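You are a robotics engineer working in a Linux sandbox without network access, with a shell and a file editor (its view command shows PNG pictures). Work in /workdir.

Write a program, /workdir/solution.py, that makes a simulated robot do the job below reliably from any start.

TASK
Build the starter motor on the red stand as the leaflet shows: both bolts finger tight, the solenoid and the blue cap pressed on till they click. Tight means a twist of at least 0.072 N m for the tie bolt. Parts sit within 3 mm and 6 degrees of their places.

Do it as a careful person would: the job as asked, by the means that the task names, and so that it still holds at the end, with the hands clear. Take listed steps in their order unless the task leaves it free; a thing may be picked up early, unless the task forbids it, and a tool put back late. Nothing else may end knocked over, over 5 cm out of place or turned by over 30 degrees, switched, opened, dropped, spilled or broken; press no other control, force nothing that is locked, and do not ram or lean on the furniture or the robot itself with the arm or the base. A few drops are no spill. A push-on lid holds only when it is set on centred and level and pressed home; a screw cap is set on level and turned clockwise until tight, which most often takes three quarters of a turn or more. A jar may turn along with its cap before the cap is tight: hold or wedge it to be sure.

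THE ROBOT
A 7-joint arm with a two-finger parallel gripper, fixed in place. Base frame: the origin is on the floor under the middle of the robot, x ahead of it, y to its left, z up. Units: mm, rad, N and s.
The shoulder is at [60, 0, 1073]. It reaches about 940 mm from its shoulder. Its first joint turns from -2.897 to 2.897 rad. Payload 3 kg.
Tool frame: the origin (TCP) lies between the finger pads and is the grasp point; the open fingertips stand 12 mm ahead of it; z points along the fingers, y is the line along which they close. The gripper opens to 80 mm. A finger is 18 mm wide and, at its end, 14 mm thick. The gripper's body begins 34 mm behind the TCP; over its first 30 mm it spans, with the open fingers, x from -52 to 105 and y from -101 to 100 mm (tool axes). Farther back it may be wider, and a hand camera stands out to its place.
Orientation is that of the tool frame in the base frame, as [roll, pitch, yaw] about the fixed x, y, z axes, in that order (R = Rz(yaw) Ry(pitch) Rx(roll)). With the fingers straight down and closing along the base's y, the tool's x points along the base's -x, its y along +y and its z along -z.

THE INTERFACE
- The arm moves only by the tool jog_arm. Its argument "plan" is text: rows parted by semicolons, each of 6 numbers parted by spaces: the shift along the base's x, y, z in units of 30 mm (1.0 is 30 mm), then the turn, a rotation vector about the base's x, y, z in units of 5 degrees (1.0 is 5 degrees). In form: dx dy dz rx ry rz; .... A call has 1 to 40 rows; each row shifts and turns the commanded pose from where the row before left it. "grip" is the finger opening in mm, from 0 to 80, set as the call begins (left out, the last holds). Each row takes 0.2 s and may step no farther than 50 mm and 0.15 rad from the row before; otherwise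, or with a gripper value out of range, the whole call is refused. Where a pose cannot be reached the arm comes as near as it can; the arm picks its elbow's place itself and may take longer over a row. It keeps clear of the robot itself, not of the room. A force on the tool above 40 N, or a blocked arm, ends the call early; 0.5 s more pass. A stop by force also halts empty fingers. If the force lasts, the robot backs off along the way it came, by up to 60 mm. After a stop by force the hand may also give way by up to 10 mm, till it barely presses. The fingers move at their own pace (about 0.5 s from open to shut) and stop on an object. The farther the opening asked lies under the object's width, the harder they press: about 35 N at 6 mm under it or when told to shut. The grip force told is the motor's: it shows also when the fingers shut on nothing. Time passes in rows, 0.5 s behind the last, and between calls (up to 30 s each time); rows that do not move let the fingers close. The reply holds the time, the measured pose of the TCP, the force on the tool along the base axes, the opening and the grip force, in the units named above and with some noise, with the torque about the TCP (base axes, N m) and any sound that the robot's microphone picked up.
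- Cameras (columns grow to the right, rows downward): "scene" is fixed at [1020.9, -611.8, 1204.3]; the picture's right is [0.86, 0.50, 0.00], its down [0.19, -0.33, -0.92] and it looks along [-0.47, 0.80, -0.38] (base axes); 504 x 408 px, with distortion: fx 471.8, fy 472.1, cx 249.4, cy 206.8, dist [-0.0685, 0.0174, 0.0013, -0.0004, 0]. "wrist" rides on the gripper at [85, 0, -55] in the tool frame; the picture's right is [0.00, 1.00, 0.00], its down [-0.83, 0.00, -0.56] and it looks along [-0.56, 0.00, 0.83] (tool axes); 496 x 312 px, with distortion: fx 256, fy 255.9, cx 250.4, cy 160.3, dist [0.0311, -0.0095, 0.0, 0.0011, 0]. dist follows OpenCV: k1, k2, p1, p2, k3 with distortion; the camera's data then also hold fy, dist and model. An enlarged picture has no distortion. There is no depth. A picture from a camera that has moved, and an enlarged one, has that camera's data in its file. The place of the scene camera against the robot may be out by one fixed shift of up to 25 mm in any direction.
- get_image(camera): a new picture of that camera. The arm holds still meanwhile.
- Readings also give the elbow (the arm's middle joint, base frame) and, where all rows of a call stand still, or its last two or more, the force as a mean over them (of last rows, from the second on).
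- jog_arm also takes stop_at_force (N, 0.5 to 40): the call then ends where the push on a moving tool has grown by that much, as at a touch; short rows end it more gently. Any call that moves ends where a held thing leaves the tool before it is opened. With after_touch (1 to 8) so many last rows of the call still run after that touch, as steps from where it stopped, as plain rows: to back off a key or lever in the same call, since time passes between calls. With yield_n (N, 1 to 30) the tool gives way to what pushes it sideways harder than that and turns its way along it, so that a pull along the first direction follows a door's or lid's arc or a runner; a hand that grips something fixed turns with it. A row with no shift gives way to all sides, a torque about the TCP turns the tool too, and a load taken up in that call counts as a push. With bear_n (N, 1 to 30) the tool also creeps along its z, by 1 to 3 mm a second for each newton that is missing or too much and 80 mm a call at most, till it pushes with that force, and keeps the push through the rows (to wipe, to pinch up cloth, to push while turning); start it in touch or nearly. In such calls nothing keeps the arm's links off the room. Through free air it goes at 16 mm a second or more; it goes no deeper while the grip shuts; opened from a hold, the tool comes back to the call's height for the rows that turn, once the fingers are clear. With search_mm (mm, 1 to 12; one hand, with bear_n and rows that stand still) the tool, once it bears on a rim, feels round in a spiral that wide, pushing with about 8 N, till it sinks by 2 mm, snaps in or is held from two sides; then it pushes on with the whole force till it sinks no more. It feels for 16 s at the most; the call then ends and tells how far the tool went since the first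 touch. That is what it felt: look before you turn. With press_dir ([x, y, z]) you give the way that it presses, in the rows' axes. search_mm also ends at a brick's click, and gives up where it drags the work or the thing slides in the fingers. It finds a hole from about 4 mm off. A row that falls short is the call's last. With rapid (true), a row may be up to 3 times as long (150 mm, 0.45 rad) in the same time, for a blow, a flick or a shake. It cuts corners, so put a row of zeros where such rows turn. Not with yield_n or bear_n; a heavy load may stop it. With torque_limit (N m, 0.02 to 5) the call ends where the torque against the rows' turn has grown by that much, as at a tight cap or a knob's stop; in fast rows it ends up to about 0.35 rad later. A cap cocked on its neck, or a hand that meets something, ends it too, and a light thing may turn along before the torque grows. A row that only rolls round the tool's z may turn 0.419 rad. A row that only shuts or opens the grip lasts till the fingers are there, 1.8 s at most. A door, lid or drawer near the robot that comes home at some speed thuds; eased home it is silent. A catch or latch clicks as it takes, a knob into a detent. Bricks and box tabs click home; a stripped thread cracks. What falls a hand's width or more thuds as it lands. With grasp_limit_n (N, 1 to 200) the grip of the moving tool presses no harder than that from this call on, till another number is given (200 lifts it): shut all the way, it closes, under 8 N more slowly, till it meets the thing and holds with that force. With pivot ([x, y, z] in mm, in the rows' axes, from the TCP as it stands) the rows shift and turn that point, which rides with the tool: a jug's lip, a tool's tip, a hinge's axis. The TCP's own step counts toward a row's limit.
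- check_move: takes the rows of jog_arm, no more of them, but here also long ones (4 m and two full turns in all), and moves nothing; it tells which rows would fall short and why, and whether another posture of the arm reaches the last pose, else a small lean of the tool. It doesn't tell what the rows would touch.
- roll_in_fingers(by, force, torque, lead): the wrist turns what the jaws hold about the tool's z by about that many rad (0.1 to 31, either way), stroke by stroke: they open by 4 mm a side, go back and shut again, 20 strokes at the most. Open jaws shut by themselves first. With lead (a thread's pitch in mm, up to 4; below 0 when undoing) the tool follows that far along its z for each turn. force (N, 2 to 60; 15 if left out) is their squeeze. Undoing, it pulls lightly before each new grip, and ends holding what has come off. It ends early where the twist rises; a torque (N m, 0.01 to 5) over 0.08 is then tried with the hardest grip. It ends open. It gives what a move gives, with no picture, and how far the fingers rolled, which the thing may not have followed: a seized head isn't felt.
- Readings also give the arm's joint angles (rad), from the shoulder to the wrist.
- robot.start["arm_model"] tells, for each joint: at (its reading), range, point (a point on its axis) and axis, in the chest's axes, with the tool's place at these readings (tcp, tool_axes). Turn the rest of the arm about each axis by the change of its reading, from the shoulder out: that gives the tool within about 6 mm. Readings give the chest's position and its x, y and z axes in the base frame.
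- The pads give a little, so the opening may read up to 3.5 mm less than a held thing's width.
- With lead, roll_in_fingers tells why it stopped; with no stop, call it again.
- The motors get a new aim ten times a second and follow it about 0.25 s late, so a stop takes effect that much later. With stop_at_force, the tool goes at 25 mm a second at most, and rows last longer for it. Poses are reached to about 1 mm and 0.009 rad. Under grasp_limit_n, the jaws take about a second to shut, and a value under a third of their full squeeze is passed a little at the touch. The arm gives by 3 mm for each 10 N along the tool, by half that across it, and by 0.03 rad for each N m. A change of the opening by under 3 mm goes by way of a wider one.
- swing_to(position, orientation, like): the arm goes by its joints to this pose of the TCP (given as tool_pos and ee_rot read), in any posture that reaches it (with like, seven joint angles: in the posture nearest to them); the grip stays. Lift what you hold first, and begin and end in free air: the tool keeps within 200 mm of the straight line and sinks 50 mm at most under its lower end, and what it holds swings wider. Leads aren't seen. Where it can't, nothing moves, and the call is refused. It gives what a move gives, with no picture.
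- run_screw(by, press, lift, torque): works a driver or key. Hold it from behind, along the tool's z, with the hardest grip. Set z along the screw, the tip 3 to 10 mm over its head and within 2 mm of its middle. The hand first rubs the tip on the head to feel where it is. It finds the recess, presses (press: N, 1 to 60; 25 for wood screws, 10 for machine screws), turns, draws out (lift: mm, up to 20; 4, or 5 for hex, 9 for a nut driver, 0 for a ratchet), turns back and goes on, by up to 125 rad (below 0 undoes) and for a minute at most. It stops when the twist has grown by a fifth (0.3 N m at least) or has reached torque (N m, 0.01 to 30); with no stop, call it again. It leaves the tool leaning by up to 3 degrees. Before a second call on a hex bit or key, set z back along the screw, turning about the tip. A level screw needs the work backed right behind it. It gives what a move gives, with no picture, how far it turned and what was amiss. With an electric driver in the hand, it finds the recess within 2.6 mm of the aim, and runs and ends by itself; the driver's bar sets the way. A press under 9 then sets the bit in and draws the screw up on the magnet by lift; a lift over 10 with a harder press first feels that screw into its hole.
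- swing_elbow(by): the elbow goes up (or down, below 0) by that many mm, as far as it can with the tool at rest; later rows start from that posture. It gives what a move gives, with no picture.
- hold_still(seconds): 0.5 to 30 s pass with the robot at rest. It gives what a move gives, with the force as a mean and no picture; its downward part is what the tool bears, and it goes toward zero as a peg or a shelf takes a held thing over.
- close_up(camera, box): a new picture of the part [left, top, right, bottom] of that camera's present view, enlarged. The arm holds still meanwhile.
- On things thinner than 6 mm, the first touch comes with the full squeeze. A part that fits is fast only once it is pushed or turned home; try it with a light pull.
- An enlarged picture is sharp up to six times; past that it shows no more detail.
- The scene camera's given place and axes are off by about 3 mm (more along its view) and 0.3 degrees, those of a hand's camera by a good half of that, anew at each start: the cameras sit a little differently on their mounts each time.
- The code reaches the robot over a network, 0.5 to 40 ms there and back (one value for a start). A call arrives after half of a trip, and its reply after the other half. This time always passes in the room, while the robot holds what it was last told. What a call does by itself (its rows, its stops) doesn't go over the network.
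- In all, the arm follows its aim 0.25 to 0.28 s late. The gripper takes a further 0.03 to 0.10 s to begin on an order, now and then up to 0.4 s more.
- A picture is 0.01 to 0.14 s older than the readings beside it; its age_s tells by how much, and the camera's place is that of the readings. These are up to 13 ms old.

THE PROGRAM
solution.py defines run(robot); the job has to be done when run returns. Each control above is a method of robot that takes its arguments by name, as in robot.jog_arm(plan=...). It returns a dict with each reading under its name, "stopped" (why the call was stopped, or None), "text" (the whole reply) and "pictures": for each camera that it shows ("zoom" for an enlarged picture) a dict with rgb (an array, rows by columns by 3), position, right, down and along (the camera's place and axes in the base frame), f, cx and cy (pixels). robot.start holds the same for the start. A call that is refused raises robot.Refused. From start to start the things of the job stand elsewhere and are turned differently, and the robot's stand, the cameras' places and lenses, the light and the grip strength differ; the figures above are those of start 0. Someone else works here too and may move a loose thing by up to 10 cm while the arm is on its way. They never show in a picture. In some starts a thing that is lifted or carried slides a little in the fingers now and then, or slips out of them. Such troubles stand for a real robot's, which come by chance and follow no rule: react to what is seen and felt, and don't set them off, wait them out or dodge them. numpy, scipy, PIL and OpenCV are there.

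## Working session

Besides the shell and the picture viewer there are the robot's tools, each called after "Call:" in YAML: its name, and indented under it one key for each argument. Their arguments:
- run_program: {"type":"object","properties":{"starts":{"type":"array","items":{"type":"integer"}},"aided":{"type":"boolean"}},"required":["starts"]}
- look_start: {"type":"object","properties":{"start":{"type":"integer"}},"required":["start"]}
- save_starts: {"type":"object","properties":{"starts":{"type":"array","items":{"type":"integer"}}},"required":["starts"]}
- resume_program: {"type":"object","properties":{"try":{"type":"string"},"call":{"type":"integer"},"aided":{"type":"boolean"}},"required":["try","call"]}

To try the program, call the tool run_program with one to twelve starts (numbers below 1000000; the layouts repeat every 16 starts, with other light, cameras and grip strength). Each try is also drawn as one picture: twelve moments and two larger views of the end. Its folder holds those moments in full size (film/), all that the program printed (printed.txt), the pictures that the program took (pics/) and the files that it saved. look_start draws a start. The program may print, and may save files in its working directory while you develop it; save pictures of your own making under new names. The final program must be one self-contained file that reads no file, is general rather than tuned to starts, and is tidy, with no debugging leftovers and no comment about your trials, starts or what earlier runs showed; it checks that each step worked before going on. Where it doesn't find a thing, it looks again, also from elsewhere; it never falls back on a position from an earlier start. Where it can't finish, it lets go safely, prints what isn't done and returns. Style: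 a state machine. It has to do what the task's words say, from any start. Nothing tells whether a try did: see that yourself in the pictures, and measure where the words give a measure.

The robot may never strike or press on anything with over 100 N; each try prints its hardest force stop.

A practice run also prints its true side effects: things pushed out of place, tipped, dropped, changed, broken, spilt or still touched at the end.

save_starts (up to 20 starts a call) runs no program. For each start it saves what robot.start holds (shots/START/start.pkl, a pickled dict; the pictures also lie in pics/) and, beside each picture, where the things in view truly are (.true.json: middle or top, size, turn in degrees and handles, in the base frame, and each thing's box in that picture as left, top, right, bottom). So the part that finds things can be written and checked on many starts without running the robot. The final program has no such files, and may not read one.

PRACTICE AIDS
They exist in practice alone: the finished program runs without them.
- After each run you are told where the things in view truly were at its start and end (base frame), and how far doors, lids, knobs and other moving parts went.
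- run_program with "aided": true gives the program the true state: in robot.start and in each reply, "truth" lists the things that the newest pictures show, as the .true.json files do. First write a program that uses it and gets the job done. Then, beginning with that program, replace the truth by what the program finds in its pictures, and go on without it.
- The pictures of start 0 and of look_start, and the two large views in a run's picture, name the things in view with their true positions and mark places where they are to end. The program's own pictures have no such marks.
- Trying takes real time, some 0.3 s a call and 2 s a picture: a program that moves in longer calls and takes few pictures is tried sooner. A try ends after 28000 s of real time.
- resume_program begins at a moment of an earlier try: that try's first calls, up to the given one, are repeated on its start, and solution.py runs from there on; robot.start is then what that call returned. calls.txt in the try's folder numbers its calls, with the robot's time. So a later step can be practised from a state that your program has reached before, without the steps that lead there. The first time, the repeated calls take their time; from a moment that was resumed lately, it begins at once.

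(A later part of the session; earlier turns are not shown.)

```bash
cd /workdir && cat src/a_geometry.py src/b_parts.py
```

```text
"""Builds the starter motor on the red stand, as a state machine.

The parts are known by their shapes. Their outlines are fitted to the edges in the hand
camera's pictures: on the bench, in the fingers and once more on the motor.
Units are mm, N and s; angles are in degrees unless a name or comment says rad.
A pose is a 4 x 4 matrix in the base frame.
"""
import copy
import itertools
from collections import Counter
from dataclasses import dataclass, field, replace
from functools import cache, cached_property

import cv2
import numpy as np
from scipy import linalg, ndimage
from scipy.interpolate import interp1d
from scipy.spatial import ConvexHull
from scipy.spatial.transform import Rotation


# ---------------------------------------------------------------------------- geometry

def shift(x=0.0, y=0.0, z=0.0):
    pose = np.eye(4)
    pose[:3, 3] = x, y, z
    return pose


def turn(axis, degrees):
    i, j = {'x': (1, 2), 'y': (2, 0), 'z': (0, 1)}[axis]
    cos, sin = np.cos(np.radians(degrees)), np.sin(np.radians(degrees))
    pose = np.eye(4)
    pose[i, i], pose[i, j], pose[j, i], pose[j, j] = cos, -sin, sin, cos
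    return pose


def twist(six):
    """The pose given by a shift and a rotation vector (rad)."""
    pose = shift(*six[:3])
    pose[:3, :3] = Rotation.from_rotvec(six[3:]).as_matrix()
    return pose


inv = np.linalg.inv
norm = np.linalg.norm


def unit(vectors):
    return vectors / (norm(vectors, axis=-1, keepdims=True) + 1e-12)


def apply(pose, points):
    return np.asarray(points, float) @ pose[:3, :3].T + pose[:3, 3]


def yaw_of(pose):
    return np.degrees(np.arctan2(pose[1, 0], pose[0, 0]))


def lean_of(pose):
    return np.degrees(np.arccos(np.clip(pose[2, 2], -1, 1)))


def wrap(degrees, period=360):
    return (degrees + period / 2) % period - period / 2


def rotation_between(start, end):
    return Rotation.from_matrix(end[:3, :3] @ start[:3, :3].T).as_rotvec()


def line_points(start, end, gap):
    """Points along a line, each followed by the line's direction."""
    start, end = np.asarray(start, float), np.asarray(end, float)
    length = norm(end - start)
    count = max(1, round(length / gap))
    points = start + (end - start) * ((np.arange(count) + 0.5) / count)[:, None]
    return np.hstack([points, np.tile((end - start) / length, (count, 1))])


def circle(radius, z):
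    a = np.arange(16) * np.pi / 8
    return np.c_[radius * np.cos(a), radius * np.sin(a), z + 0 * a]


FAR = 350   # from here on, the camera does not show teeth and coils


class Lathe:
    """A solid of revolution about an upright axis, given by its (radius, height) section."""
    CELL = 0.1

    def __init__(self, *section, at=(0, 0)):
        self.section, self.at = np.array(section, float), np.array(at, float)
        self.radius, self.top = self.section.max(0)
        self.foot = self.section[:, 1].min()

    @cached_property
    def filled(self):
        corners = np.round((self.section - (0, self.foot)) / self.CELL).astype(np.int32) + (0, 1)
        cells = np.zeros(corners.max(0)[::-1] + 2, np.uint8)
        return cv2.erode(cv2.fillPoly(cells, [corners], 1), np.ones((3, 3))) > 0

    def contains(self, points):
        rows = (points[..., 2] - self.foot) / self.CELL + 1.5
        columns = np.hypot(points[..., 0] - self.at[0], points[..., 1] - self.at[1]) / self.CELL
        height, width = self.filled.shape
        return self.filled[np.clip(rows, 0, height - 1).astype(int),
                           np.minimum(columns + 0.5, width - 1).astype(int)]

    @cached_property
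    def shoulders(self):
        """The corners of the section that no other corner both overtops and outreaches."""
        return np.array([corner for corner in self.section if (self.section >= corner).all(1).sum() == 1])

    def distance(self, points):
        """The distance from the solid, with its hollows filled."""
        radii, heights = norm(points[..., :2] - self.at, axis=-1), points[..., 2]
        outside = np.min([np.maximum(radii - r, heights - z) for r, z in self.shoulders], 0)
        return np.maximum(outside, self.foot - heights)

    def profile(self):
        """Points (radius, height) that bound the solid."""
        return np.vstack([self.section, self.shoulders])

    def hulls(self):
        """Sets of points whose convex hulls make up the solid."""
        return [np.vstack([circle(r, self.foot), circle(r, z)]) + (*self.at, 0) for r, z in self.shoulders]

    def edges(self, eye, gap):
        found = []
        bearing = np.arctan2(*(eye[:2] - self.at)[::-1])
        distance = norm(eye[:2] - self.at)
        for (r, z), (next_r, next_z) in zip(self.section, np.roll(self.section, -1, 0)):
            if r == 0:
                continue
            a = np.linspace(0, 2 * np.pi, max(16, round(2 * np.pi * r / gap)), endpoint=False)
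            cos, sin, zero = np.cos(a), np.sin(a), 0 * a
            found.append(np.c_[r * cos, r * sin, z + zero, -sin, cos, zero])
            if r == next_r and distance > r:
                for side in (-1, 1):
                    a = bearing + side * np.arccos(r / distance)
                    x, y = r * np.cos(a), r * np.sin(a)
                    found.append(line_points((x, y, z), (x, y, next_z), gap))
        return np.vstack(found) + (*self.at, 0, 0, 0, 0)


class Cog(Lathe):
    """A spur gear with a bore."""

    def __init__(self, teeth, bore, root, tip, height):
        super().__init__((bore, 0), (root + 0.1, 0), (root + 0.1, height), (bore, height))
        self.radius, self.bore, self.blank = tip, rod(bore, 0, height), rod(tip - 0.4, 0, height)
        self.shoulders = np.array([(tip, height), (tip, 0)])
        a = (np.arange(teeth)[:, None] + (-0.35, -0.12, 0.12, 0.35)).ravel() * 2 * np.pi / teeth
        self.corners = np.c_[np.cos(a), np.sin(a)] * np.tile((root, tip, tip, root), teeth)[:, None]

    def edges(self, eye, gap):
        found = [self.bore.edges(eye, gap)]
        if norm(eye) > FAR:
            return np.vstack([*found, self.blank.edges(eye, gap)])
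        for a, b in zip(self.corners, np.roll(self.corners, -1, 0)):
            found += [line_points((*a, z), (*b, z), gap) for z in (self.foot, self.top)]
            if a @ eye[:2] > 0.86 * self.radius * norm(eye[:2]):
                found.append(line_points((*a, self.foot), (*a, self.top), gap))
        return np.vstack(found)


class Coil(Lathe):
    """A right-handed helical spring."""

    def __init__(self, radius, wire, turns, height):
        super().__init__((radius - wire, 0), (radius + wire, 0), (radius + wire, height), (radius - wire, height))
        self.middle, self.wire, self.turns = radius, wire, turns
        self.lead = (height - 2 * wire) / (2 * np.pi * turns)   # per rad

    def contains(self, points):
        x, y, z = np.moveaxis(points, -1, 0)
        above = wrap(z - self.wire - self.lead * np.arctan2(y, x), 2 * np.pi * self.lead)
        return (np.hypot(np.hypot(x, y) - self.middle, above) < self.wire - 0.05) & (0 < z) & (z < self.top)

    def edges(self, eye, gap):
        if norm(eye) > FAR:
            return super().edges(eye, gap)
        a = np.arange(0, 2 * np.pi * self.turns, gap / self.middle)
        points = np.c_[self.middle * np.cos(a), self.middle * np.sin(a), self.wire + self.lead * a]
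        along = unit(np.c_[-points[:, 1], points[:, 0], self.lead + 0 * a])
        aside = self.wire * unit(np.cross(along, eye - points))
        return np.vstack([np.c_[points + side * aside, along] for side in (-1, 1)])


class Prism:
    """An upright solid on a convex polygon whose corners run anticlockwise."""
    at = np.zeros(2)

    def __init__(self, corners, foot, top):
        self.corners, self.foot, self.top = np.array(corners, float), foot, top
        sides = np.roll(self.corners, -1, 0) - self.corners
        self.normals = sides[:, ::-1] * (1, -1) / norm(sides, axis=1)[:, None]
        self.offsets = (self.normals * self.corners).sum(1)

    def profile(self):
        return np.array([(norm(self.corners, axis=1).max(), z) for z in (self.foot, self.top)])

    def contains(self, points):
        return self.distance(points) < -0.1

    def distance(self, points):
        beside = (points[..., :2] @ self.normals.T - self.offsets).max(-1)
        return np.maximum(beside, np.maximum(self.foot - points[..., 2], points[..., 2] - self.top))

    def hulls(self):
        return [np.array([(*corner, z) for corner in self.corners for z in (self.foot, self.top)])]

    def edges(self, eye, gap):
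        found = []
        for a, b in zip(self.corners, np.roll(self.corners, -1, 0)):
            found += [line_points((*a, z), (*b, z), gap) for z in (self.foot, self.top)]
            found.append(line_points((*a, self.foot), (*a, self.top), gap))
        return np.vstack(found)


def box(x0, x1, y0, y1, foot, top, yaw=0):
    corners = np.array([(x0, y0), (x1, y0), (x1, y1), (x0, y1)])
    return Prism(corners @ turn('z', yaw)[:2, :2].T, foot, top)


def hexagon(across_flats, foot, top, at=(0, 0), yaw=0):
    a = np.radians(yaw + np.arange(0, 360, 60))
    return Prism(np.c_[np.cos(a), np.sin(a)] * across_flats / np.sqrt(3) + at, foot, top)


def rod(radius, foot, top, at=(0, 0)):
    return Lathe((0, foot), (radius, foot), (radius, top), (0, top), at=at)


RAY_STEPS = np.r_[0.4, 0.8, np.arange(1.5, 30, 1.0), np.arange(30, 130, 2.5)]


def hidden(solids, points, eye):
    """Which of the points the solids hide from the eye (all in one frame)."""
    rays = (eye - points) / norm(eye - points, axis=1)[:, None]
    samples = points[:, None] + rays[:, None] * RAY_STEPS[:, None]
    result = np.zeros(len(points), bool)
    for solid in solids:
        level = (solid.foot < samples[..., 2]) & (samples[..., 2] < solid.top) & ~result[:, None]
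        result[np.nonzero(level)[0][solid.contains(samples[level])]] = True
    return result


def outline(solids, eye, gap, screens=()):
    """The points of the solids' edges that the eye sees, and the edges' directions there.

    screens lists other things that may hide them, as (solids, pose in the solids' frame).
    """
    edges = np.vstack([solid.edges(eye, gap) for solid in solids])
    for others, pose in ((solids, np.eye(4)), *screens):
        back = inv(pose)
        edges = edges[~hidden(others, apply(back, edges[:, :3]), apply(back, eye))]
    return edges[:, :3], edges[:, 3:]


# ---------------------------------------------------------------------------- the things

BENCH_HEIGHT = 740      # nominal; the stand's fit gives the true height
SOLENOID_X = 56
LUG_Y = 37
BOLT_PITCH = 1.0
LEAFLET_SLOPE = 2.0
TOOLBOX_HEIGHT = 175
TOOLBOX_LATCHES = 8     # they stand out this far
PINS = [tuple(apply(turn('z', a), (14.3, 0, 0))[:2]) for a in (90, 210, 330)]

# The stand's frame: on the bench under the motor's axis, x towards the solenoid.
STAND = [
    Lathe((19.4, 50), (31, 50), (31, 72), (26, 72), (26, 75.8), (24.8, 77), (21.5, 77), (19.4, 74.9)),
    Lathe((11.4, 54.4), (23, 54.4), (23, 72), (15, 72), (15, 75.9), (14, 77), (12.6, 77), (11.4, 75.7),
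          at=(SOLENOID_X, 0)),
    *[Lathe((3.3, 50), (8.2, 50), (8.2, 72), (5.6, 72), (3.3, 69.7), at=(0, y)) for y in (-LUG_Y, LUG_Y)],
    box(-48.3, 91, -54.2, 54.2, 44, 49.8)]
STAND_FOOT = box(-63.2, 106, -68, 68, 0, 6)

# The wooden block's frame: on the bench under the armature's hole.
BOLT_HOLES = (54, 102)
SPARE_HOLE = (0, -66)
BLOCK = [box(-38, 131.8, -96, 27, 0, 52), box(-13.8, 13.8, -80, -52.4, 51.9, 52.1),
         box(53, 67, -73, -59, 51.9, 52.1), rod(3, 52, 64, (102, -66))]

STEEL, BRASS, CREAM = (-0.1, -0.12), (-0.02, 0.24), (-0.04, 0.01)
COPPER, RED, BLUE = (0.16, 0.04), (0.5, -0.05), (-0.48, -0.6)


@dataclass
class Band:
    """A stretch of a part that the fingers can grip."""
    width: float
    low: float
    high: float
    drop: float = 0         # held here, the part has to be let go this far above its place


@dataclass(eq=False)
class Kind:
    """A kind of part. Its frame lies on its axis, at its foot."""
    name: str
    solids: list
    bands: list             # the first is for a standing part
    hue: tuple              # against that of the bench
    entry: float            # this far above its place it begins to engage
    period: float = 0       # it looks the same again after this turn; 0 if it is round
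    notch: float = 3        # a turn that just shows
    reversible: bool = False    # it looks the same upside down
    keyed: bool = False     # the leaflet shows how it is to be turned
    flats: tuple = ()       # directions along which the fingers must close
    marks: tuple = ()       # circles (radius, height) by which it is told from afar
    rests_at: float = 0     # the height of its foot while it waits in the wooden block

    @property
    def height(self):
        return max(solid.top for solid in self.solids)

    @cached_property
    def profile(self):
        """Points (radius, height) that bound the part as it spins."""
        return np.vstack([solid.profile() + (norm(solid.at), 0) for solid in self.solids])

    @property
    def radius(self):
        return self.profile[:, 0].max()

    @property
    def yaws(self):
        return np.arange(0, self.period or 1, self.notch)

    @property
    def spin(self):
        """How far (rad) a fit may turn it about its axis."""
        return np.radians(self.notch) * bool(self.period)

    @cached_property
    def rests(self):
        """The poses in which it can come to rest on a level floor, with its middle over the origin."""
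        grid = np.mgrid[-30:31, -30:31, 0.5:self.height].reshape(3, -1).T
        centre = grid[np.any([solid.contains(grid) for solid in self.solids], 0)].mean(0)
        # Pins prop it up in pairs, along a line that lies half as far out as they do.
        side = np.vstack([solid.profile() + (norm(solid.at) / 2, 0) for solid in self.solids])
        hull, found = ConvexHull(np.vstack([side, side * (-1, 1)])), []
        for ends, (outward, upward, offset) in zip(hull.points[hull.simplices], hull.equations):
            pose = shift(z=-offset) @ turn('y', np.degrees(np.arctan2(outward, -upward)))
            pose[0, 3] = -pose[0, 2] * self.height / 2
            first, last = sorted(apply(pose, np.insert(ends, 1, 0, axis=1))[:, 0])
            if outward > -1e-6 and first < apply(pose, centre)[0] < last and last - first > 0.15 * self.height:
                found.append(pose)
        return [pose for pose in found if not self.reversible or lean_of(pose) < 170]


PINION = Kind(
    'pinion drive',
    [Lathe((0, 18), (18.9, 18), (18.9, 35.8), (17.4, 37.4), (12, 37.4), (12, 59.9), (7.8, 59.9),
           (6.4, 58.3), (6.4, 20), (0, 20)), rod(12, 0, 18.1)],
    bands=[Band(24, 48.5, 60), Band(38, 16, 30)], hue=STEEL, entry=47, marks=((12, 60), (7.2, 59), (18.9, 35)))
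CARRIER = Kind(
    'planet carrier',
    [Lathe((0, 0), (5.1, 0), (6, 1.1), (6, 46.1), (20.9, 46.1), (20.9, 53.3), (20.2, 54), (0, 54)),
     *[Lathe((0, 54), (3, 54), (3, 63.8), (1.9, 64.9), (0, 64.9), at=pin) for pin in PINS]],
    bands=[Band(42, 41.5, 53.3), Band(12, 12, 40)], hue=STEEL, entry=47, period=120, keyed=True, marks=((20.9, 53),))
PLANET = Kind(
    'planet gear', [Cog(16, 3.3, 7.85, 9.3, 12)],
    bands=[Band(18.5, 2, 12)], hue=BRASS, entry=11, period=22.5, reversible=True,
    marks=((8.6, 12), (8.8, 2), (3.3, 12)))
RING = Kind(
    'ring gear',
    [Lathe((23.8, 0), (30, 0), (30, 39.8), (25.8, 39.8), (25.8, 43.4), (24.9, 44.9), (23.8, 44.9))],
    bands=[Band(60, 22, 40)], hue=CREAM, entry=38, marks=((30, 40), (23.8, 45), (25.8, 41)))
DISC = Kind(
    'bearing disc',
    [Lathe((5.6, 0), (23.3, 0), (23.3, 2), (11, 2), (11, 13), (6.9, 13), (5.6, 11.5))],
    bands=[Band(22, 7.8, 13)], hue=BRASS, entry=7, marks=((23.3, 2), (11, 13), (6.2, 12)))
ARMATURE = Kind(
    'armature',
    [Lathe((0, 30.3), (20.9, 30.3), (20.9, 66), (12, 75), (12, 92), (4, 92), (4, 108), (3, 109), (0, 109)),
     rod(5, 0, 30.4)],
    bands=[Band(24, 77.5, 92), Band(42, 38, 66)], hue=COPPER, entry=25, marks=((20.9, 66), (12, 92), (3.7, 108)), rests_at=27)
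YOKE = Kind(
    'field yoke',
    [Lathe((21.9, 0), (29.9, 0), (29.9, 39.2), (29.9, 45.2), (29.9, 67.8), (27.3, 67.8), (26.3, 66.8),
           (26.3, 63), (21.9, 63))],
    bands=[Band(60, 54, 68), Band(60, 6, 44)], hue=STEEL, entry=62, marks=((29.9, 68), (26.6, 67), (21.9, 63)))
BRUSHES = Kind(
    'brush ring',
    [Lathe((12.55, 0.2), (25.85, 0.2), (25.85, 2.9), (12.55, 2.9)),
     *[box(14.5, 23.5, -5, 5, 3, 16, yaw) for yaw in (45, 135, 225, 315)]],
    bands=[Band(47, 6.5, 16)], hue=COPPER, entry=16, period=90, keyed=True, flats=(45, 135), marks=((25.9, 2), (12.5, 3)))
BRACKET = Kind(
    'rear bracket',
    [Lathe((4.25, 0), (30, 0), (30, 16.3), (28.5, 18), (11, 18), (11, 27.8), (10, 29), (4.25, 29)),
     *[Lathe((3.4, 11.4), (7.8, 11.4), (7.8, 17.7), (4.7, 17.7), (3.4, 16.4), at=(0, y))
       for y in (-LUG_Y, LUG_Y)]],
    bands=[Band(22, 19.3, 28)], hue=STEEL, entry=28, period=180, keyed=True, flats=tuple(np.arange(0, 180, 22.5)), marks=((30, 16), (10.7, 28), (4.3, 29)))
BOLT = Kind(
    'tie bolt',
    [rod(6, 136, 137.1), hexagon(10, 137, 146, yaw=30), rod(2.45, 0, 136.2)],
    bands=[Band(10, 138, 146), Band(5, 110, 136, 21), Band(5, 60, 100, 75)], hue=BRASS, entry=137, period=60, flats=(0, 60, 120), marks=((6, 136), (5.3, 146)), rests_at=5)
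BOLT_HEAD = replace(BOLT, name='bolt head', solids=BOLT.solids[:2])
CORE = Kind(
    'solenoid core',
    [Lathe((0, 0), (10.2, 0), (11, 0.8), (11, 7.5), (11, 10.4), (11, 42.5), (9.7, 44), (3, 44), (3, 54.7),
           (1.9, 56), (0, 56))],
    bands=[Band(22, 26, 42.5), Band(22, -4, 20)], hue=STEEL, entry=23, marks=((10.8, 43), (3, 55), (11, 1)))
SPRING = Kind(
    'return spring', [Coil(5.05, 0.65, 6, 20)],
    bands=[Band(12, 2, 20)], hue=RED, entry=12, period=360, notch=20, reversible=True,
    marks=((5.8, 20), (5.8, 10), (5.8, 1)), rests_at=52)
CAN = Kind(
    'solenoid can',
    [Lathe((0, 0), (21.9, 0), (21.9, 56.2), (20.8, 56.7), (20.8, 66), (20.3, 67), (0, 67)),
     *[solid for y in (-11, 11) for solid in (rod(3.3, 71, 82, (0, y)), hexagon(11, 67, 71, (0, y), 90))]],
    bands=[Band(44, 37, 56), Band(44, 0, 26)], hue=STEEL, entry=48, period=180, keyed=True, flats=tuple(range(0, 180, 18)), marks=((20.8, 67), (21.9, 56), (21.9, 0)))
CAP = Kind(
    'blue cap', [Lathe((0, 0), (13.4, 0), (13.4, 12.8), (12.5, 14), (0, 14))],
    bands=[Band(27, 2, 13)], hue=BLUE, entry=11, marks=((13.2, 13.5),))
KINDS = (PINION, CARRIER, PLANET, RING, DISC, ARMATURE, YOKE, BRUSHES, BRACKET, BOLT, CORE, SPRING, CAN, CAP)


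@dataclass(eq=False)
class Thing:
    kind: Kind
    pose: np.ndarray
    score: float = 0.0
    eye: np.ndarray = None                          # from where it was seen, if from one place only
    parked: int = 0                                 # how often it has been put down on the way
    balked: list = field(default_factory=list)      # poses in which the hand did not get to it

    @property
    def middle(self):
        return apply(self.pose, (0, 0, self.kind.height / 2))

    @property
    def neck(self):
        """The thing's frame, raised to where it is gripped."""
        return self.pose @ shift(z=self.kind.bands[0].low + 4)

    @property
    def stands(self):
        return lean_of(self.pose) < 8

    @property
    def uphill(self):
        """The direction, about its own axis, of the side that is uppermost."""
        return np.degrees(np.arctan2(self.pose[2, 1], self.pose[2, 0]))

    def skin(self):
        """Points on the thing's outside, however it is turned about its axis."""
        rings = [circle(r, z) for r, z in self.kind.profile]
        return apply(self.pose, np.vstack([*rings, np.linspace(0, (0, 0, self.kind.height), 15)]))

    def hulls(self):
        return [apply(self.pose, hull) for solid in self.kind.solids for hull in solid.hulls()]

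    @property
    def top(self):
        return self.skin()[:, 2].max()

    def bounds(self, margin):
        """Points around the thing, that far off it."""
        ends = self.kind.profile[:, 1].min() - margin / 2, self.kind.height + margin / 2
        return apply(self.pose, np.vstack([circle(self.kind.radius + margin, z) for z in ends]))


@dataclass
class Step:
    kind: Kind
    seat: tuple             # where the part's foot belongs, in the stand's frame
    fastening: str = ''
    proud: float = 0        # it rests this much higher before it is fastened


LEAFLET = [
    Step(PINION, (0, 0, 30)), Step(CARRIER, (0, 0, 44)), *[Step(PLANET, (*pin, 98)) for pin in PINS],
    Step(RING, (0, 0, 72)), Step(DISC, (0, 0, 110)), Step(ARMATURE, (0, 0, 98)), Step(YOKE, (0, 0, 112)),
    Step(BRUSHES, (0, 0, 175)), Step(BRACKET, (0, 0, 180)),
    *[Step(BOLT, (0, y, 61.7), 'screw', 6) for y in (LUG_Y, -LUG_Y)],
    Step(CORE, (SOLENOID_X, 0, 54.4)), Step(SPRING, (SOLENOID_X, 0, 98.4)),
    Step(CAN, (SOLENOID_X, 0, 72), 'press'), Step(CAP, (0, 0, 199), 'press')]
```

```bash
cd /workdir && cat src/d_arm.py src/e_bench.py
```

```text
# ---------------------------------------------------------------------------- the arm

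SHOULDER = np.array([60.0, 0.0, 1073.0])
FINGERS_DOWN = np.diag([-1.0, 1.0, -1.0, 1.0])
CAMERA_PLACE = np.array([85.0, 0.0, -55.0])
CAMERA_SQUINT = 34.3    # between the fingers and the hand camera's axis
SETTLING_ROWS = 3
PAD_MIDDLE = 3          # ahead of the TCP


def attitude(heading, tilt=0.0):
    """The hand with its camera facing the heading and its fingers tilted that way from plumb."""
    return turn('z', heading) @ turn('y', -tilt) @ FINGERS_DOWN


def bearing_of(point):
    return np.degrees(np.arctan2(point[1] - SHOULDER[1], point[0] - SHOULDER[0]))


def coordinates(hand):
    """The hand's place, its lean as a level rotation vector, and its heading.

    The heading is counted so that the last joint's stop is never crossed.
    """
    x, y, z = hand[:3, 2]
    lean = np.array([y, -x, 0]) * np.arctan2(np.hypot(x, y), -z) / (np.hypot(x, y) + 1e-12)
    middle = bearing_of(hand[:3, 3]) + 45
    heading = yaw_of(twist(np.r_[0, 0, 0, -lean]) @ hand @ FINGERS_DOWN)
    return np.r_[hand[:3, 3], np.degrees(lean[:2]), middle + wrap(heading - middle)]


def hand_at(place):
    return twist(np.r_[place[:3], np.radians(place[3:5]), 0]) @ attitude(place[5])


def heading_of(hand):
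    return coordinates(hand)[5]


def posture(hand):
    """The likeliest posture of the arm at this pose of the hand.

    Returns the frame of the wrist joint (x up the forearm, y to its left), and the room
    that is left to the nearest limit, in mm or degrees; below 0 the pose is out of reach.
    """
    across, along = hand[:3, 1], hand[:3, 2]
    last = bearing_of(hand[:3, 3]) - heading_of(hand) + np.arange(-90, 91, 3)
    left = np.outer(np.cos(np.radians(last)), across) + np.outer(np.sin(np.radians(last)), hand[:3, 0])
    offset = np.cross(left, along)
    wrist = apply(hand, (0, 0, -207)) + 88 * offset
    span, home = norm(SHOULDER - wrist, axis=1), unit(SHOULDER - wrist)
    up = unit((0, 0, 1) - home * home[:, 2:])
    side = np.cross(home, up)
    angle = np.arccos(np.clip((span ** 2 + 393 ** 2 - 327 ** 2) / (2 * span * 393), -1, 1)) + 0.21
    on_home, on_up, on_side = ((left * axis).sum(1) for axis in (home, up, side))
    sine = -on_home / np.tan(angle) / np.hypot(on_up, on_side)
    swivel = np.arcsin(np.clip(sine, -1, 1)) - np.arctan2(on_up, on_side)
    elbow = up * np.cos(swivel)[:, None] + side * np.sin(swivel)[:, None]
    forearm = home * np.cos(angle)[:, None] + elbow * np.sin(angle)[:, None]
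    roll = np.degrees(np.arccos(np.clip((np.cross(home, elbow) * left).sum(1), -1, 1)))
    bend = np.degrees(np.arctan2((forearm * offset).sum(1), -forearm @ along))
    room = np.min([716 - span, span - 230, 50 - abs(np.degrees(swivel)), 140 - roll, bend + 26, 170 - bend,
                   last + 198, 108 - last, 100 * (1 - abs(sine))], 0)
    best = np.argmin(20 * np.degrees(swivel) ** 2 + roll ** 2 + 1000 * np.maximum(3 - room, 0))
    frame = shift(*wrist[best])
    frame[:3, :3] = np.column_stack([forearm[best], left[best], np.cross(forearm[best], left[best])])
    return frame, room[best]


def reach_left(hand):
    return posture(hand)[1]


def finger_boxes(opening):
    inner = opening / 2
    return [box(-half, half, inner + near, inner + far, back, front, yaw)
            for half, near, far, back, front in ((9, 0, 14.5, -7, 12), (10.5, 7, 21, -16, -7),
                                                 (10.5, 12, 27, -34, -16))
            for yaw in (0, 180)]


def rows_along(corners, step):
    """Poses along the lines through the corners, eased at both ends if the steps are long."""
    places = np.array([coordinates(corner) for corner in corners])
    ways = np.diff(places, axis=0)
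    rows = np.maximum(norm(ways[:, :3], axis=1) / step, (norm(ways[:, 3:5], axis=1) + abs(ways[:, 5])) / 6.5)
    marks = np.r_[0, np.cumsum(rows + 1e-6)]
    count = int(marks[-1]) + 1
    speeds = np.r_[0.3, 0.7, np.ones(count - 1), 0.7, 0.3] if step > 10 and count > 1 else np.ones(count)
    return [hand_at(place) for place in interp1d(marks / marks[-1], places, axis=0)(
        np.minimum(np.cumsum(speeds) / speeds.sum(), 1))]


def stepped(pose, row):
    """The pose after a shift along the base axes and a turn about them."""
    result = twist(row) @ pose
    result[:3, 3] = pose[:3, 3] + row[:3]
    return result


def row_between(start, end):
    return np.r_[end[:3, 3] - start[:3, 3], rotation_between(start, end)]


def nearest_on_path(poses, pose):
    between = [stepped(start, share * row_between(start, end))
               for start, end in itertools.pairwise(poses) for share in np.linspace(0, 1, 11)]
    return min(between, key=lambda other: norm(row_between(other, pose) * (1, 1, 1, 50, 50, 50)))


class Arm:
    """Moves the hand. It keeps track of the pose aimed at, which the arm meets only roughly."""

    def __init__(self, robot):
        self.robot = robot
        self.aim, self.samples, self.sounds = None, 0, ''
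        self.note(robot.hold_still(seconds=0.5), disturbed=True)

    def note(self, reply, path=(), disturbed=False):
        self.reply = reply
        roll, pitch, yaw = np.degrees(reply['ee_rot'])
        self.pose = shift(*reply['tool_pos']) @ turn('z', yaw) @ turn('y', pitch) @ turn('x', roll)
        self.force = np.array(reply['ft_force'])
        self.opening, self.joints = reply['gripper_width'], np.degrees(reply['joint angles'])
        self.sounds += f' {reply.get("heard") or ""}'.rstrip()
        if reply['stopped'] and "row's line" in reply['text'] and path:
            self.aim = nearest_on_path(path, self.pose)
        elif disturbed or reply['stopped'] or norm(self.pose[:3, 3] - self.aim[:3, 3]) > 15:
            self.aim, self.samples = self.pose.copy(), int(norm(self.force) < 3)
        elif norm(self.force) < 5:
            self.samples = min(self.samples + 1, 12)
            self.aim = stepped(self.aim, row_between(self.aim, self.pose) / self.samples)
        return reply['stopped']

    def follow(self, poses, **options):
        """Runs through the poses, a row each. Returns why it stopped early, if it did."""
        for first in range(0, len(poses), 40):
            path = [self.aim, *poses[first:first + 40]]
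            rows = [row_between(*pair) / np.repeat((30, np.radians(5)), 3) for pair in itertools.pairwise(path)]
            plan = '; '.join(' '.join(f'{value:.5f}' for value in row) for row in rows)
            self.aim = path[-1]
            if self.note(self.robot.jog_arm(plan=plan, **options), path):
                break
        return self.reply['stopped']

    def move(self, *goals, step=35.0, **options):
        legs = [rows_along(ends, step) for ends in itertools.pairwise((self.aim, *goals))]
        return self.follow(sum(legs, []) + [goals[-1]] * SETTLING_ROWS, **options)

    def align(self, goal, within=0.55):
        """Goes to a near goal and corrects what the readings show to be missing sideways."""
        for _ in range(4):
            if self.move(goal):
                break
            miss = self.pose[:2, 3] - goal[:2, 3]
            if norm(miss) < within:
                break
            self.aim = shift(*(0.6 * miss)) @ goal
        return self.reply['stopped']

    def rise(self, by, step=35.0, **options):
        return self.move(shift(z=by) @ self.aim, step=step, **options)

    def grip(self, opening, **options):
        self.follow([self.aim] * 2, grip=float(np.clip(opening, 0, 80)), **options)

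    def roll_to(self, angle):
        """Rolls the hand till the last joint is at this angle."""
        way = angle - self.joints[6]
        self.follow([self.aim @ turn('z', part) for part in np.linspace(0, way, 2 + int(abs(way) / 8))])

    def raise_elbow(self):
        """Brings the elbow back over the arm, if it has strayed to one side."""
        side = unit(np.cross(posture(self.pose)[0][:3, 3] - SHOULDER, (0, 0, 1)))
        if abs((self.reply['elbow'] - SHOULDER) @ side) > 40:
            self.note(self.robot.swing_elbow(by=200), disturbed=True)

    def straighten(self):
        """Takes the twist out of the upper arm. The hand has to be well clear of everything."""
        plain = np.radians([bearing_of(self.pose[:3, 3]), 0, 0, 130, 0, 50, 0])
        self.note(self.robot.swing_to(position=self.reply['tool_pos'], orientation=self.reply['ee_rot'],
                                      like=plain.tolist()), disturbed=True)


class HandCamera:
    def __init__(self, robot, arm):
        self.robot, self.arm = robot, arm
        self.whole = Picture(robot.get_image(camera='wrist')['pictures']['wrist'])
        self.on_hand = inv(arm.pose) @ self.whole.told
        self.mount = np.eye(4)

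    def shoot(self, points, most=6.0):
        """An enlarged picture that just holds the points, as far as they are in view."""
        size = np.array(self.whole.rgb.shape[1::-1], float)
        in_camera = apply(inv(self.arm.pose @ self.on_hand @ self.mount), np.reshape(points, (-1, 3)))
        pixels = np.clip(self.whole.pixels(in_camera), 0, size)
        most = min(most, 8 * max(in_camera[:, 2].mean(), 50) / self.whole.f)
        extent = size * np.clip((np.ptp(pixels, axis=0) / size).max() * 1.03, 1 / most, 0.98)
        corner = np.clip((pixels.min(0) + pixels.max(0) - extent) / 2, 0, size - extent)
        reply = self.robot.close_up(camera='wrist', box=[round(v) for v in (*corner, *(corner + extent))])
        fingers = (finger_boxes(self.arm.opening), self.arm.pose)
        return Picture(reply['pictures']['zoom'], self.mount, [fingers])


def viewpoint(target, heading, slant, distance, off_axis=8):
    """The hand's pose from which the camera sees the target at this slant from plumb."""
    hand = attitude(heading, slant + off_axis - CAMERA_SQUINT)
    eye = np.asarray(target) - attitude(heading, slant)[:3, 2] * distance
    return shift(*(eye - apply(hand, CAMERA_PLACE))) @ hand


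# ---------------------------------------------------------------------------- the bench

def box_points(solids, gap):
    """Points on the faces of boxes."""
    found = []
    for solid in solids:
        low, high = np.r_[solid.corners.min(0), solid.foot], np.r_[solid.corners.max(0), solid.top]
        grid = np.array(list(itertools.product(
            *(np.linspace(a, b, int((b - a) / gap) + 2) for a, b in zip(low, high)))))
        found.append(grid[((grid == low) | (grid == high)).any(1)])
    return np.vstack(found)


class Relief:
    """The heights of the things on the bench, once for each margin that is to be kept from them."""
    MARGINS = (0, 2, 4, 7, 12, 20, 32, 50)

    def __init__(self, chart, clutter, hulls):
        self.floor, self.back, self.size = chart.frame[2, 3], inv(chart.frame), chart.size
        heights = clutter.copy()
        for hull in sorted((apply(self.back, hull) for hull in hulls), key=lambda hull: hull[:, 2].max()):
            cv2.fillConvexPoly(heights, cv2.convexHull(hull[:, :2].round().astype(np.int32)), int(hull[:, 2].max()))
        self.layers = np.zeros((*heights.shape, len(self.MARGINS)), np.int16)
        for index, growth in enumerate(np.diff(self.MARGINS, prepend=0)):
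            heights = cv2.dilate(heights, cv2.getStructuringElement(cv2.MORPH_ELLIPSE, (2 * growth + 1,) * 2))
            self.layers[..., index] = heights + self.MARGINS[index] * (heights > 0)

    def gaps(self, points):
        """For each point and margin: how far the point could sink."""
        local = apply(self.back, points)
        cells = np.clip(local[..., :2] + 0.5, 0, self.size - 1).astype(int)
        return local[..., 2:] - self.layers[cells[..., 1], cells[..., 0]]

    def gap(self, points, margin):
        return self.gaps(points)[..., self.MARGINS.index(margin)]

    def covers(self, points, margin):
        """Whether anything but the bare bench is under the points."""
        return self.gap(points * (1, 1, 0) + (0, 0, self.floor + 0.5), margin).min() < 0

    def nearness(self, points, least, wanted):
        """The cost of the points' keeping less than the wanted margin; infinite under the least."""
        kept = max(itertools.compress(self.MARGINS, self.gaps(points).min(0) > 0.6), default=-1)
        return np.inf if kept < least else 10 * max(1 - kept / wanted, 0) ** 2


class Bench:
    """What is known of the bench and the things on it."""
    X_RANGE, Y_RANGE = (-560, 660), (-260, 400)     # the part that is searched, in the stand's frame

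    def __init__(self, stand):
        self.stand, self.block, self.wood = stand, None, None
        self.chart = Chart(stand, self.X_RANGE, self.Y_RANGE)
        self.clutter = np.zeros(self.chart.size[::-1], np.uint8)    # heights, on the chart
        self.loose, self.fitted = [], []

    @property
    def height(self):
        return self.stand[2, 3]

    @property
    def hue(self):
        return -np.diff(self.wood)

    def fixtures(self):
        found = [([*STAND, STAND_FOOT], self.stand)]
        return found if self.block is None else [*found, (BLOCK, self.block)]

    def solids_near(self, point, distance, but=None):
        """What stands around a point, but for the thing at a pose, as (solids, pose)."""
        things = [(t.kind.solids, t.pose) for t in self.loose + self.fitted if t.pose is not but]
        near = [([s for s in solids if s.distance(apply(inv(pose), point)) < distance], pose)
                for solids, pose in self.fixtures() + things]
        return [(solids, pose) for solids, pose in near if solids]

    def floors_at(self, point):
        """The heights of the surfaces on which a thing may stand there, the highest first."""
        found = [self.height]
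        for solid, pose in ((STAND_FOOT, self.stand), (STAND[-1], self.stand), (BLOCK[0], self.block)):
            if pose is not None and solid.distance(np.r_[apply(inv(pose), point)[:2], solid.top - 1]) < 0:
                found.append(self.height + solid.top)
        return found[::-1]

    def relief(self, *without):
        hulls = [apply(pose, hull) for solids, pose in self.fixtures() for solid in solids for hull in solid.hulls()]
        hulls += [hull for thing in self.loose + self.fitted if thing not in without for hull in thing.hulls()]
        return Relief(self.chart, self.clutter, hulls)

    def is_tight_for(self, hand):
        """Whether the arm, at this pose of the hand, is near things whose place or its own is in doubt."""
        return (Relief(self.chart, self.clutter, []).gap(arm_points(hand), 32).min() < 0
                or self.relief().gap(apply(posture(hand)[0], FOREARM_POINTS), 50).min() < 30)

    def set_down(self, thing):
        """Puts a thing that seems to float a little, or to have sunk in, on the floor under it."""
        lowest = min(thing.skin(), key=lambda point: point[2])
        miss = self.floors_at(lowest)[0] - lowest[2]
        if abs(miss) < 4 and lean_of(thing.pose) < 100:
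            thing.pose = shift(z=miss) @ thing.pose

    def crowding(self, relief, point):
        """How hemmed in a place is: the mean height of its horizon, and more where it is far out."""
        radii = np.arange(15, 220, 8)
        around = np.array([circle(radius, 0) for radius in radii]) + (*point[:2], self.height)
        horizon = np.degrees(np.arctan2(-relief.gap(around, 7), radii[:, None])).max(0).mean()
        beyond = max(norm((point - SHOULDER)[:2]) - 700, 0) / 8 + max(-170 - apply(inv(self.stand), point)[1], 0)
        return horizon + beyond

    def free_spots(self, thing, count):
        """Places on the bare bench, within easy reach, at which a thing can be put down."""
        bare = self.relief().layers[..., 0] == 0
        room = cv2.distanceTransform(bare.astype(np.uint8), cv2.DIST_L2, 5)
        places = apply(self.chart.frame, np.dstack([*np.indices(bare.shape)[::-1], 0 * bare]))
        reach = norm((places - SHOULDER)[..., :2], axis=2)
        allowed = (380 < reach) & (reach < 660) & (apply(inv(self.stand), places)[..., 1] > -170)
        way = norm(places - thing.pose[:3, 3], axis=2) + norm(places - self.stand[:3, 3], axis=2)
        return [pose[:3, 3] for _, pose in self.chart.peaks(np.minimum(room, 80) * allowed / (1 + way / 1500), count, 70)]

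    def hue_fits(self, pictures, thing):
        body = thing.kind.solids[0]
        points = np.vstack([circle(0.85 * r, z) for r, z in body.section if r > body.radius / 2])
        hues = [np.median(sample(p.hues, p.project(apply(thing.pose, points))), 0) for p in pictures]
        allowed = 0.14 + 0.2 * norm(thing.kind.hue) ** 2
        return min(norm(hue - self.hue - thing.kind.hue) for hue in hues) < allowed

    def views_of(self, pictures, thing):
        """The pictures that hold the thing, the nearest first."""
        views = [p for p in pictures if p.holds(p.project(thing.middle), 10)]
        return sorted(views, key=lambda p: norm(p.eye - thing.middle))

    def has_room_for(self, thing):
        taken = [(other.middle, other.kind.solids[0].radius) for other in self.loose]
        taken += [(apply(self.stand, (*solid.at, 0)), solid.radius) for solid in STAND[:-1]]
        return all(norm((thing.middle - place)[:2]) > 0.7 * (radius + thing.kind.solids[0].radius)
                   for place, radius in taken)

    def find_block(self, pictures):
        """Finds the wooden block by the armature that stands in it."""
        circles = [(r, z + ARMATURE.rests_at) for r, z in ARMATURE.marks]
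        score, = self.chart.circle_scores(pictures, [circles])
        for _, pose in self.chart.peaks(score, 6):
            views = self.views_of(pictures, Thing(ARMATURE, pose @ shift(45, -35)))[:3]
            if views:
                pose = search(views, BLOCK, pose, 5, np.arange(-12, 13, 2), gap=4)
                pose = fit(views, BLOCK, pose, (3, 3, 0, 0, 0, 0.03), 3, (2, 1.2, 0.8))
                if likeness(views, BLOCK, pose, 3) > 0.4:
                    self.block = pose
                    self.loose += [Thing(ARMATURE, pose @ shift(z=ARMATURE.rests_at)),
                                   *(Thing(BOLT, pose @ shift(x, 0, BOLT.rests_at)) for x in BOLT_HOLES)]
                    return

    def find_things(self, pictures, wanted):
        """Adds those of the wanted parts (a list of kinds) that stand in the pictures."""
        kinds = [kind for kind in KINDS if kind in wanted]
        scores = self.chart.circle_scores(pictures, [[(r, z + k.rests_at) for r, z in k.marks] for k in kinds])
        leads = [(value, kind, pose) for kind, score in zip(kinds, scores)
                 for value, pose in self.chart.peaks(score, 40) if value > 0.17]
        wanted, doubtful = list(wanted), []

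        def admit(thing, least):
            if thing.score > least and thing.kind in wanted and self.has_room_for(thing):
                wanted.remove(thing.kind)
                self.loose.append(thing)

        for _, kind, pose in sorted(leads, key=lambda lead: -lead[0]):
            pose[2, 3] = self.height + kind.rests_at if kind.rests_at else self.floors_at(pose[:3, 3])[0]
            guess = Thing(kind, pose)
            views = self.views_of(pictures, guess)[:3]
            if (views and kind in wanted and sum(thing.kind is kind for thing in doubtful) < 9
                    and self.has_room_for(guess) and self.hue_fits(views, guess)):
                doubtful.append(find_near(views, kind, pose, 4, 1.5))
                admit(doubtful[-1], 0.62)
        for thing in sorted(doubtful, key=lambda thing: -thing.score):
            admit(thing, 0.28)

    def find_strays(self, picture, earlier, kind):
        """Poses in which a part of this kind would account for what is new in a picture."""
        known = [hull for thing in self.loose + self.fitted for hull in thing.hulls()]
        known += [apply(hand, hull * (1.2, 0.92, 1.1)) for fingers, hand in picture.screens
                  for finger in fingers for hull in finger.hulls()]
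        picture.keep_new_edges(earlier, self.height, known)
        picture.screens += [*self.fixtures(), *((thing.kind.solids[:1], thing.pose) for thing in self.fitted)]
        size = (kind.radius + kind.height / 5) * picture.f / (picture.eye[2] - self.height)
        news, found = cv2.GaussianBlur(norm(picture.edges, axis=2), (0, 0), size), []
        for (amount, pixel), floor in itertools.product(peaks(news, 2, int(3 * size)), self.height + np.array([0, 51])):
            place = picture.on_level(pixel, floor + min(kind.radius, kind.height / 2))
            if amount > 0.01 and self.floors_at(place)[0] > floor - 5:
                for rest in kind.rests:
                    yaws = np.linspace(0, 360, 16 + 2 * int(kind.height / 3), False)
                    if abs(rest[2, 2]) > 0.99:
                        yaws = kind.yaws[::5] if kind.keyed else (0,)
                    options = [best_shift([picture], kind.solids, shift(*place[:2], floor) @ turn('z', yaw) @ rest,
                                          12 + kind.height / 4, gap=3) for yaw in yaws]
                    found += sorted(options, key=lambda option: -option[0])[:3]
        strays = [Thing(kind, pose, score, eye=picture.eye) for score, pose in found]
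        return [stray for stray in strays if not self.solids_near(stray.middle, -2)]

    def find_bolt(self, pictures):
        """The likeliest bolt in the pictures that is not known yet."""
        for picture in pictures:
            picture.wipe_known_edges()
        heads = [head for head in brass_spots(pictures, self.hue) if not self.solids_near(head, 1)]
        return likeliest([Thing(BOLT, self.stand), *(bolt_at(pictures, head, self.relief()) for head in heads[:6])])

    def find_clutter(self, pictures):
        """Takes whatever else covers the back of the bench for an obstacle; the pale leaflet leans back."""
        votes = 0
        for picture in pictures:
            shapes = [thing.bounds(5) for thing in self.loose]
            shapes += [apply(pose, box_points([s], 500)) for solids, pose in picture.screens
                       for s in solids if isinstance(s, Prism)]
            wooden = norm(cv2.blur(picture.hues, (5, 5)) - self.hue, axis=2) < 0.09
            light = picture.tones[..., 2] > self.wood[2] - 0.15
            layers = (np.dstack([wooden, ~wooden, ~wooden & light]) * (1 - picture.mask(shapes)[..., None])).astype(np.float32)
            patch, valid, first = self.chart.lay(picture, layers)
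            votes = votes + self.chart.paste(patch * valid[..., None], first)
        bare, covered, pale = np.moveaxis(votes, 2, 0)
        mask = (covered > 3 * bare + 0.5).astype(np.uint8)
        mask[:100 - self.Y_RANGE[0]] = 0
        mask = cv2.morphologyEx(mask, cv2.MORPH_OPEN, np.ones((11, 11)))
        depth = cv2.morphologyEx(np.maximum.accumulate(mask), cv2.MORPH_CLOSE, np.ones((1, 121))).cumsum(0)
        upright = np.convolve((mask * (depth < 20) * (covered - 3 * pale)).sum(0), np.ones(41), 'same') > 0
        toolbox = TOOLBOX_HEIGHT * ndimage.maximum_filter(upright * (depth > 0), 2 * TOOLBOX_LATCHES + 1)
        self.clutter = np.maximum(toolbox, np.minimum(LEAFLET_SLOPE * depth, 255) * ~upright).astype(np.uint8)
```

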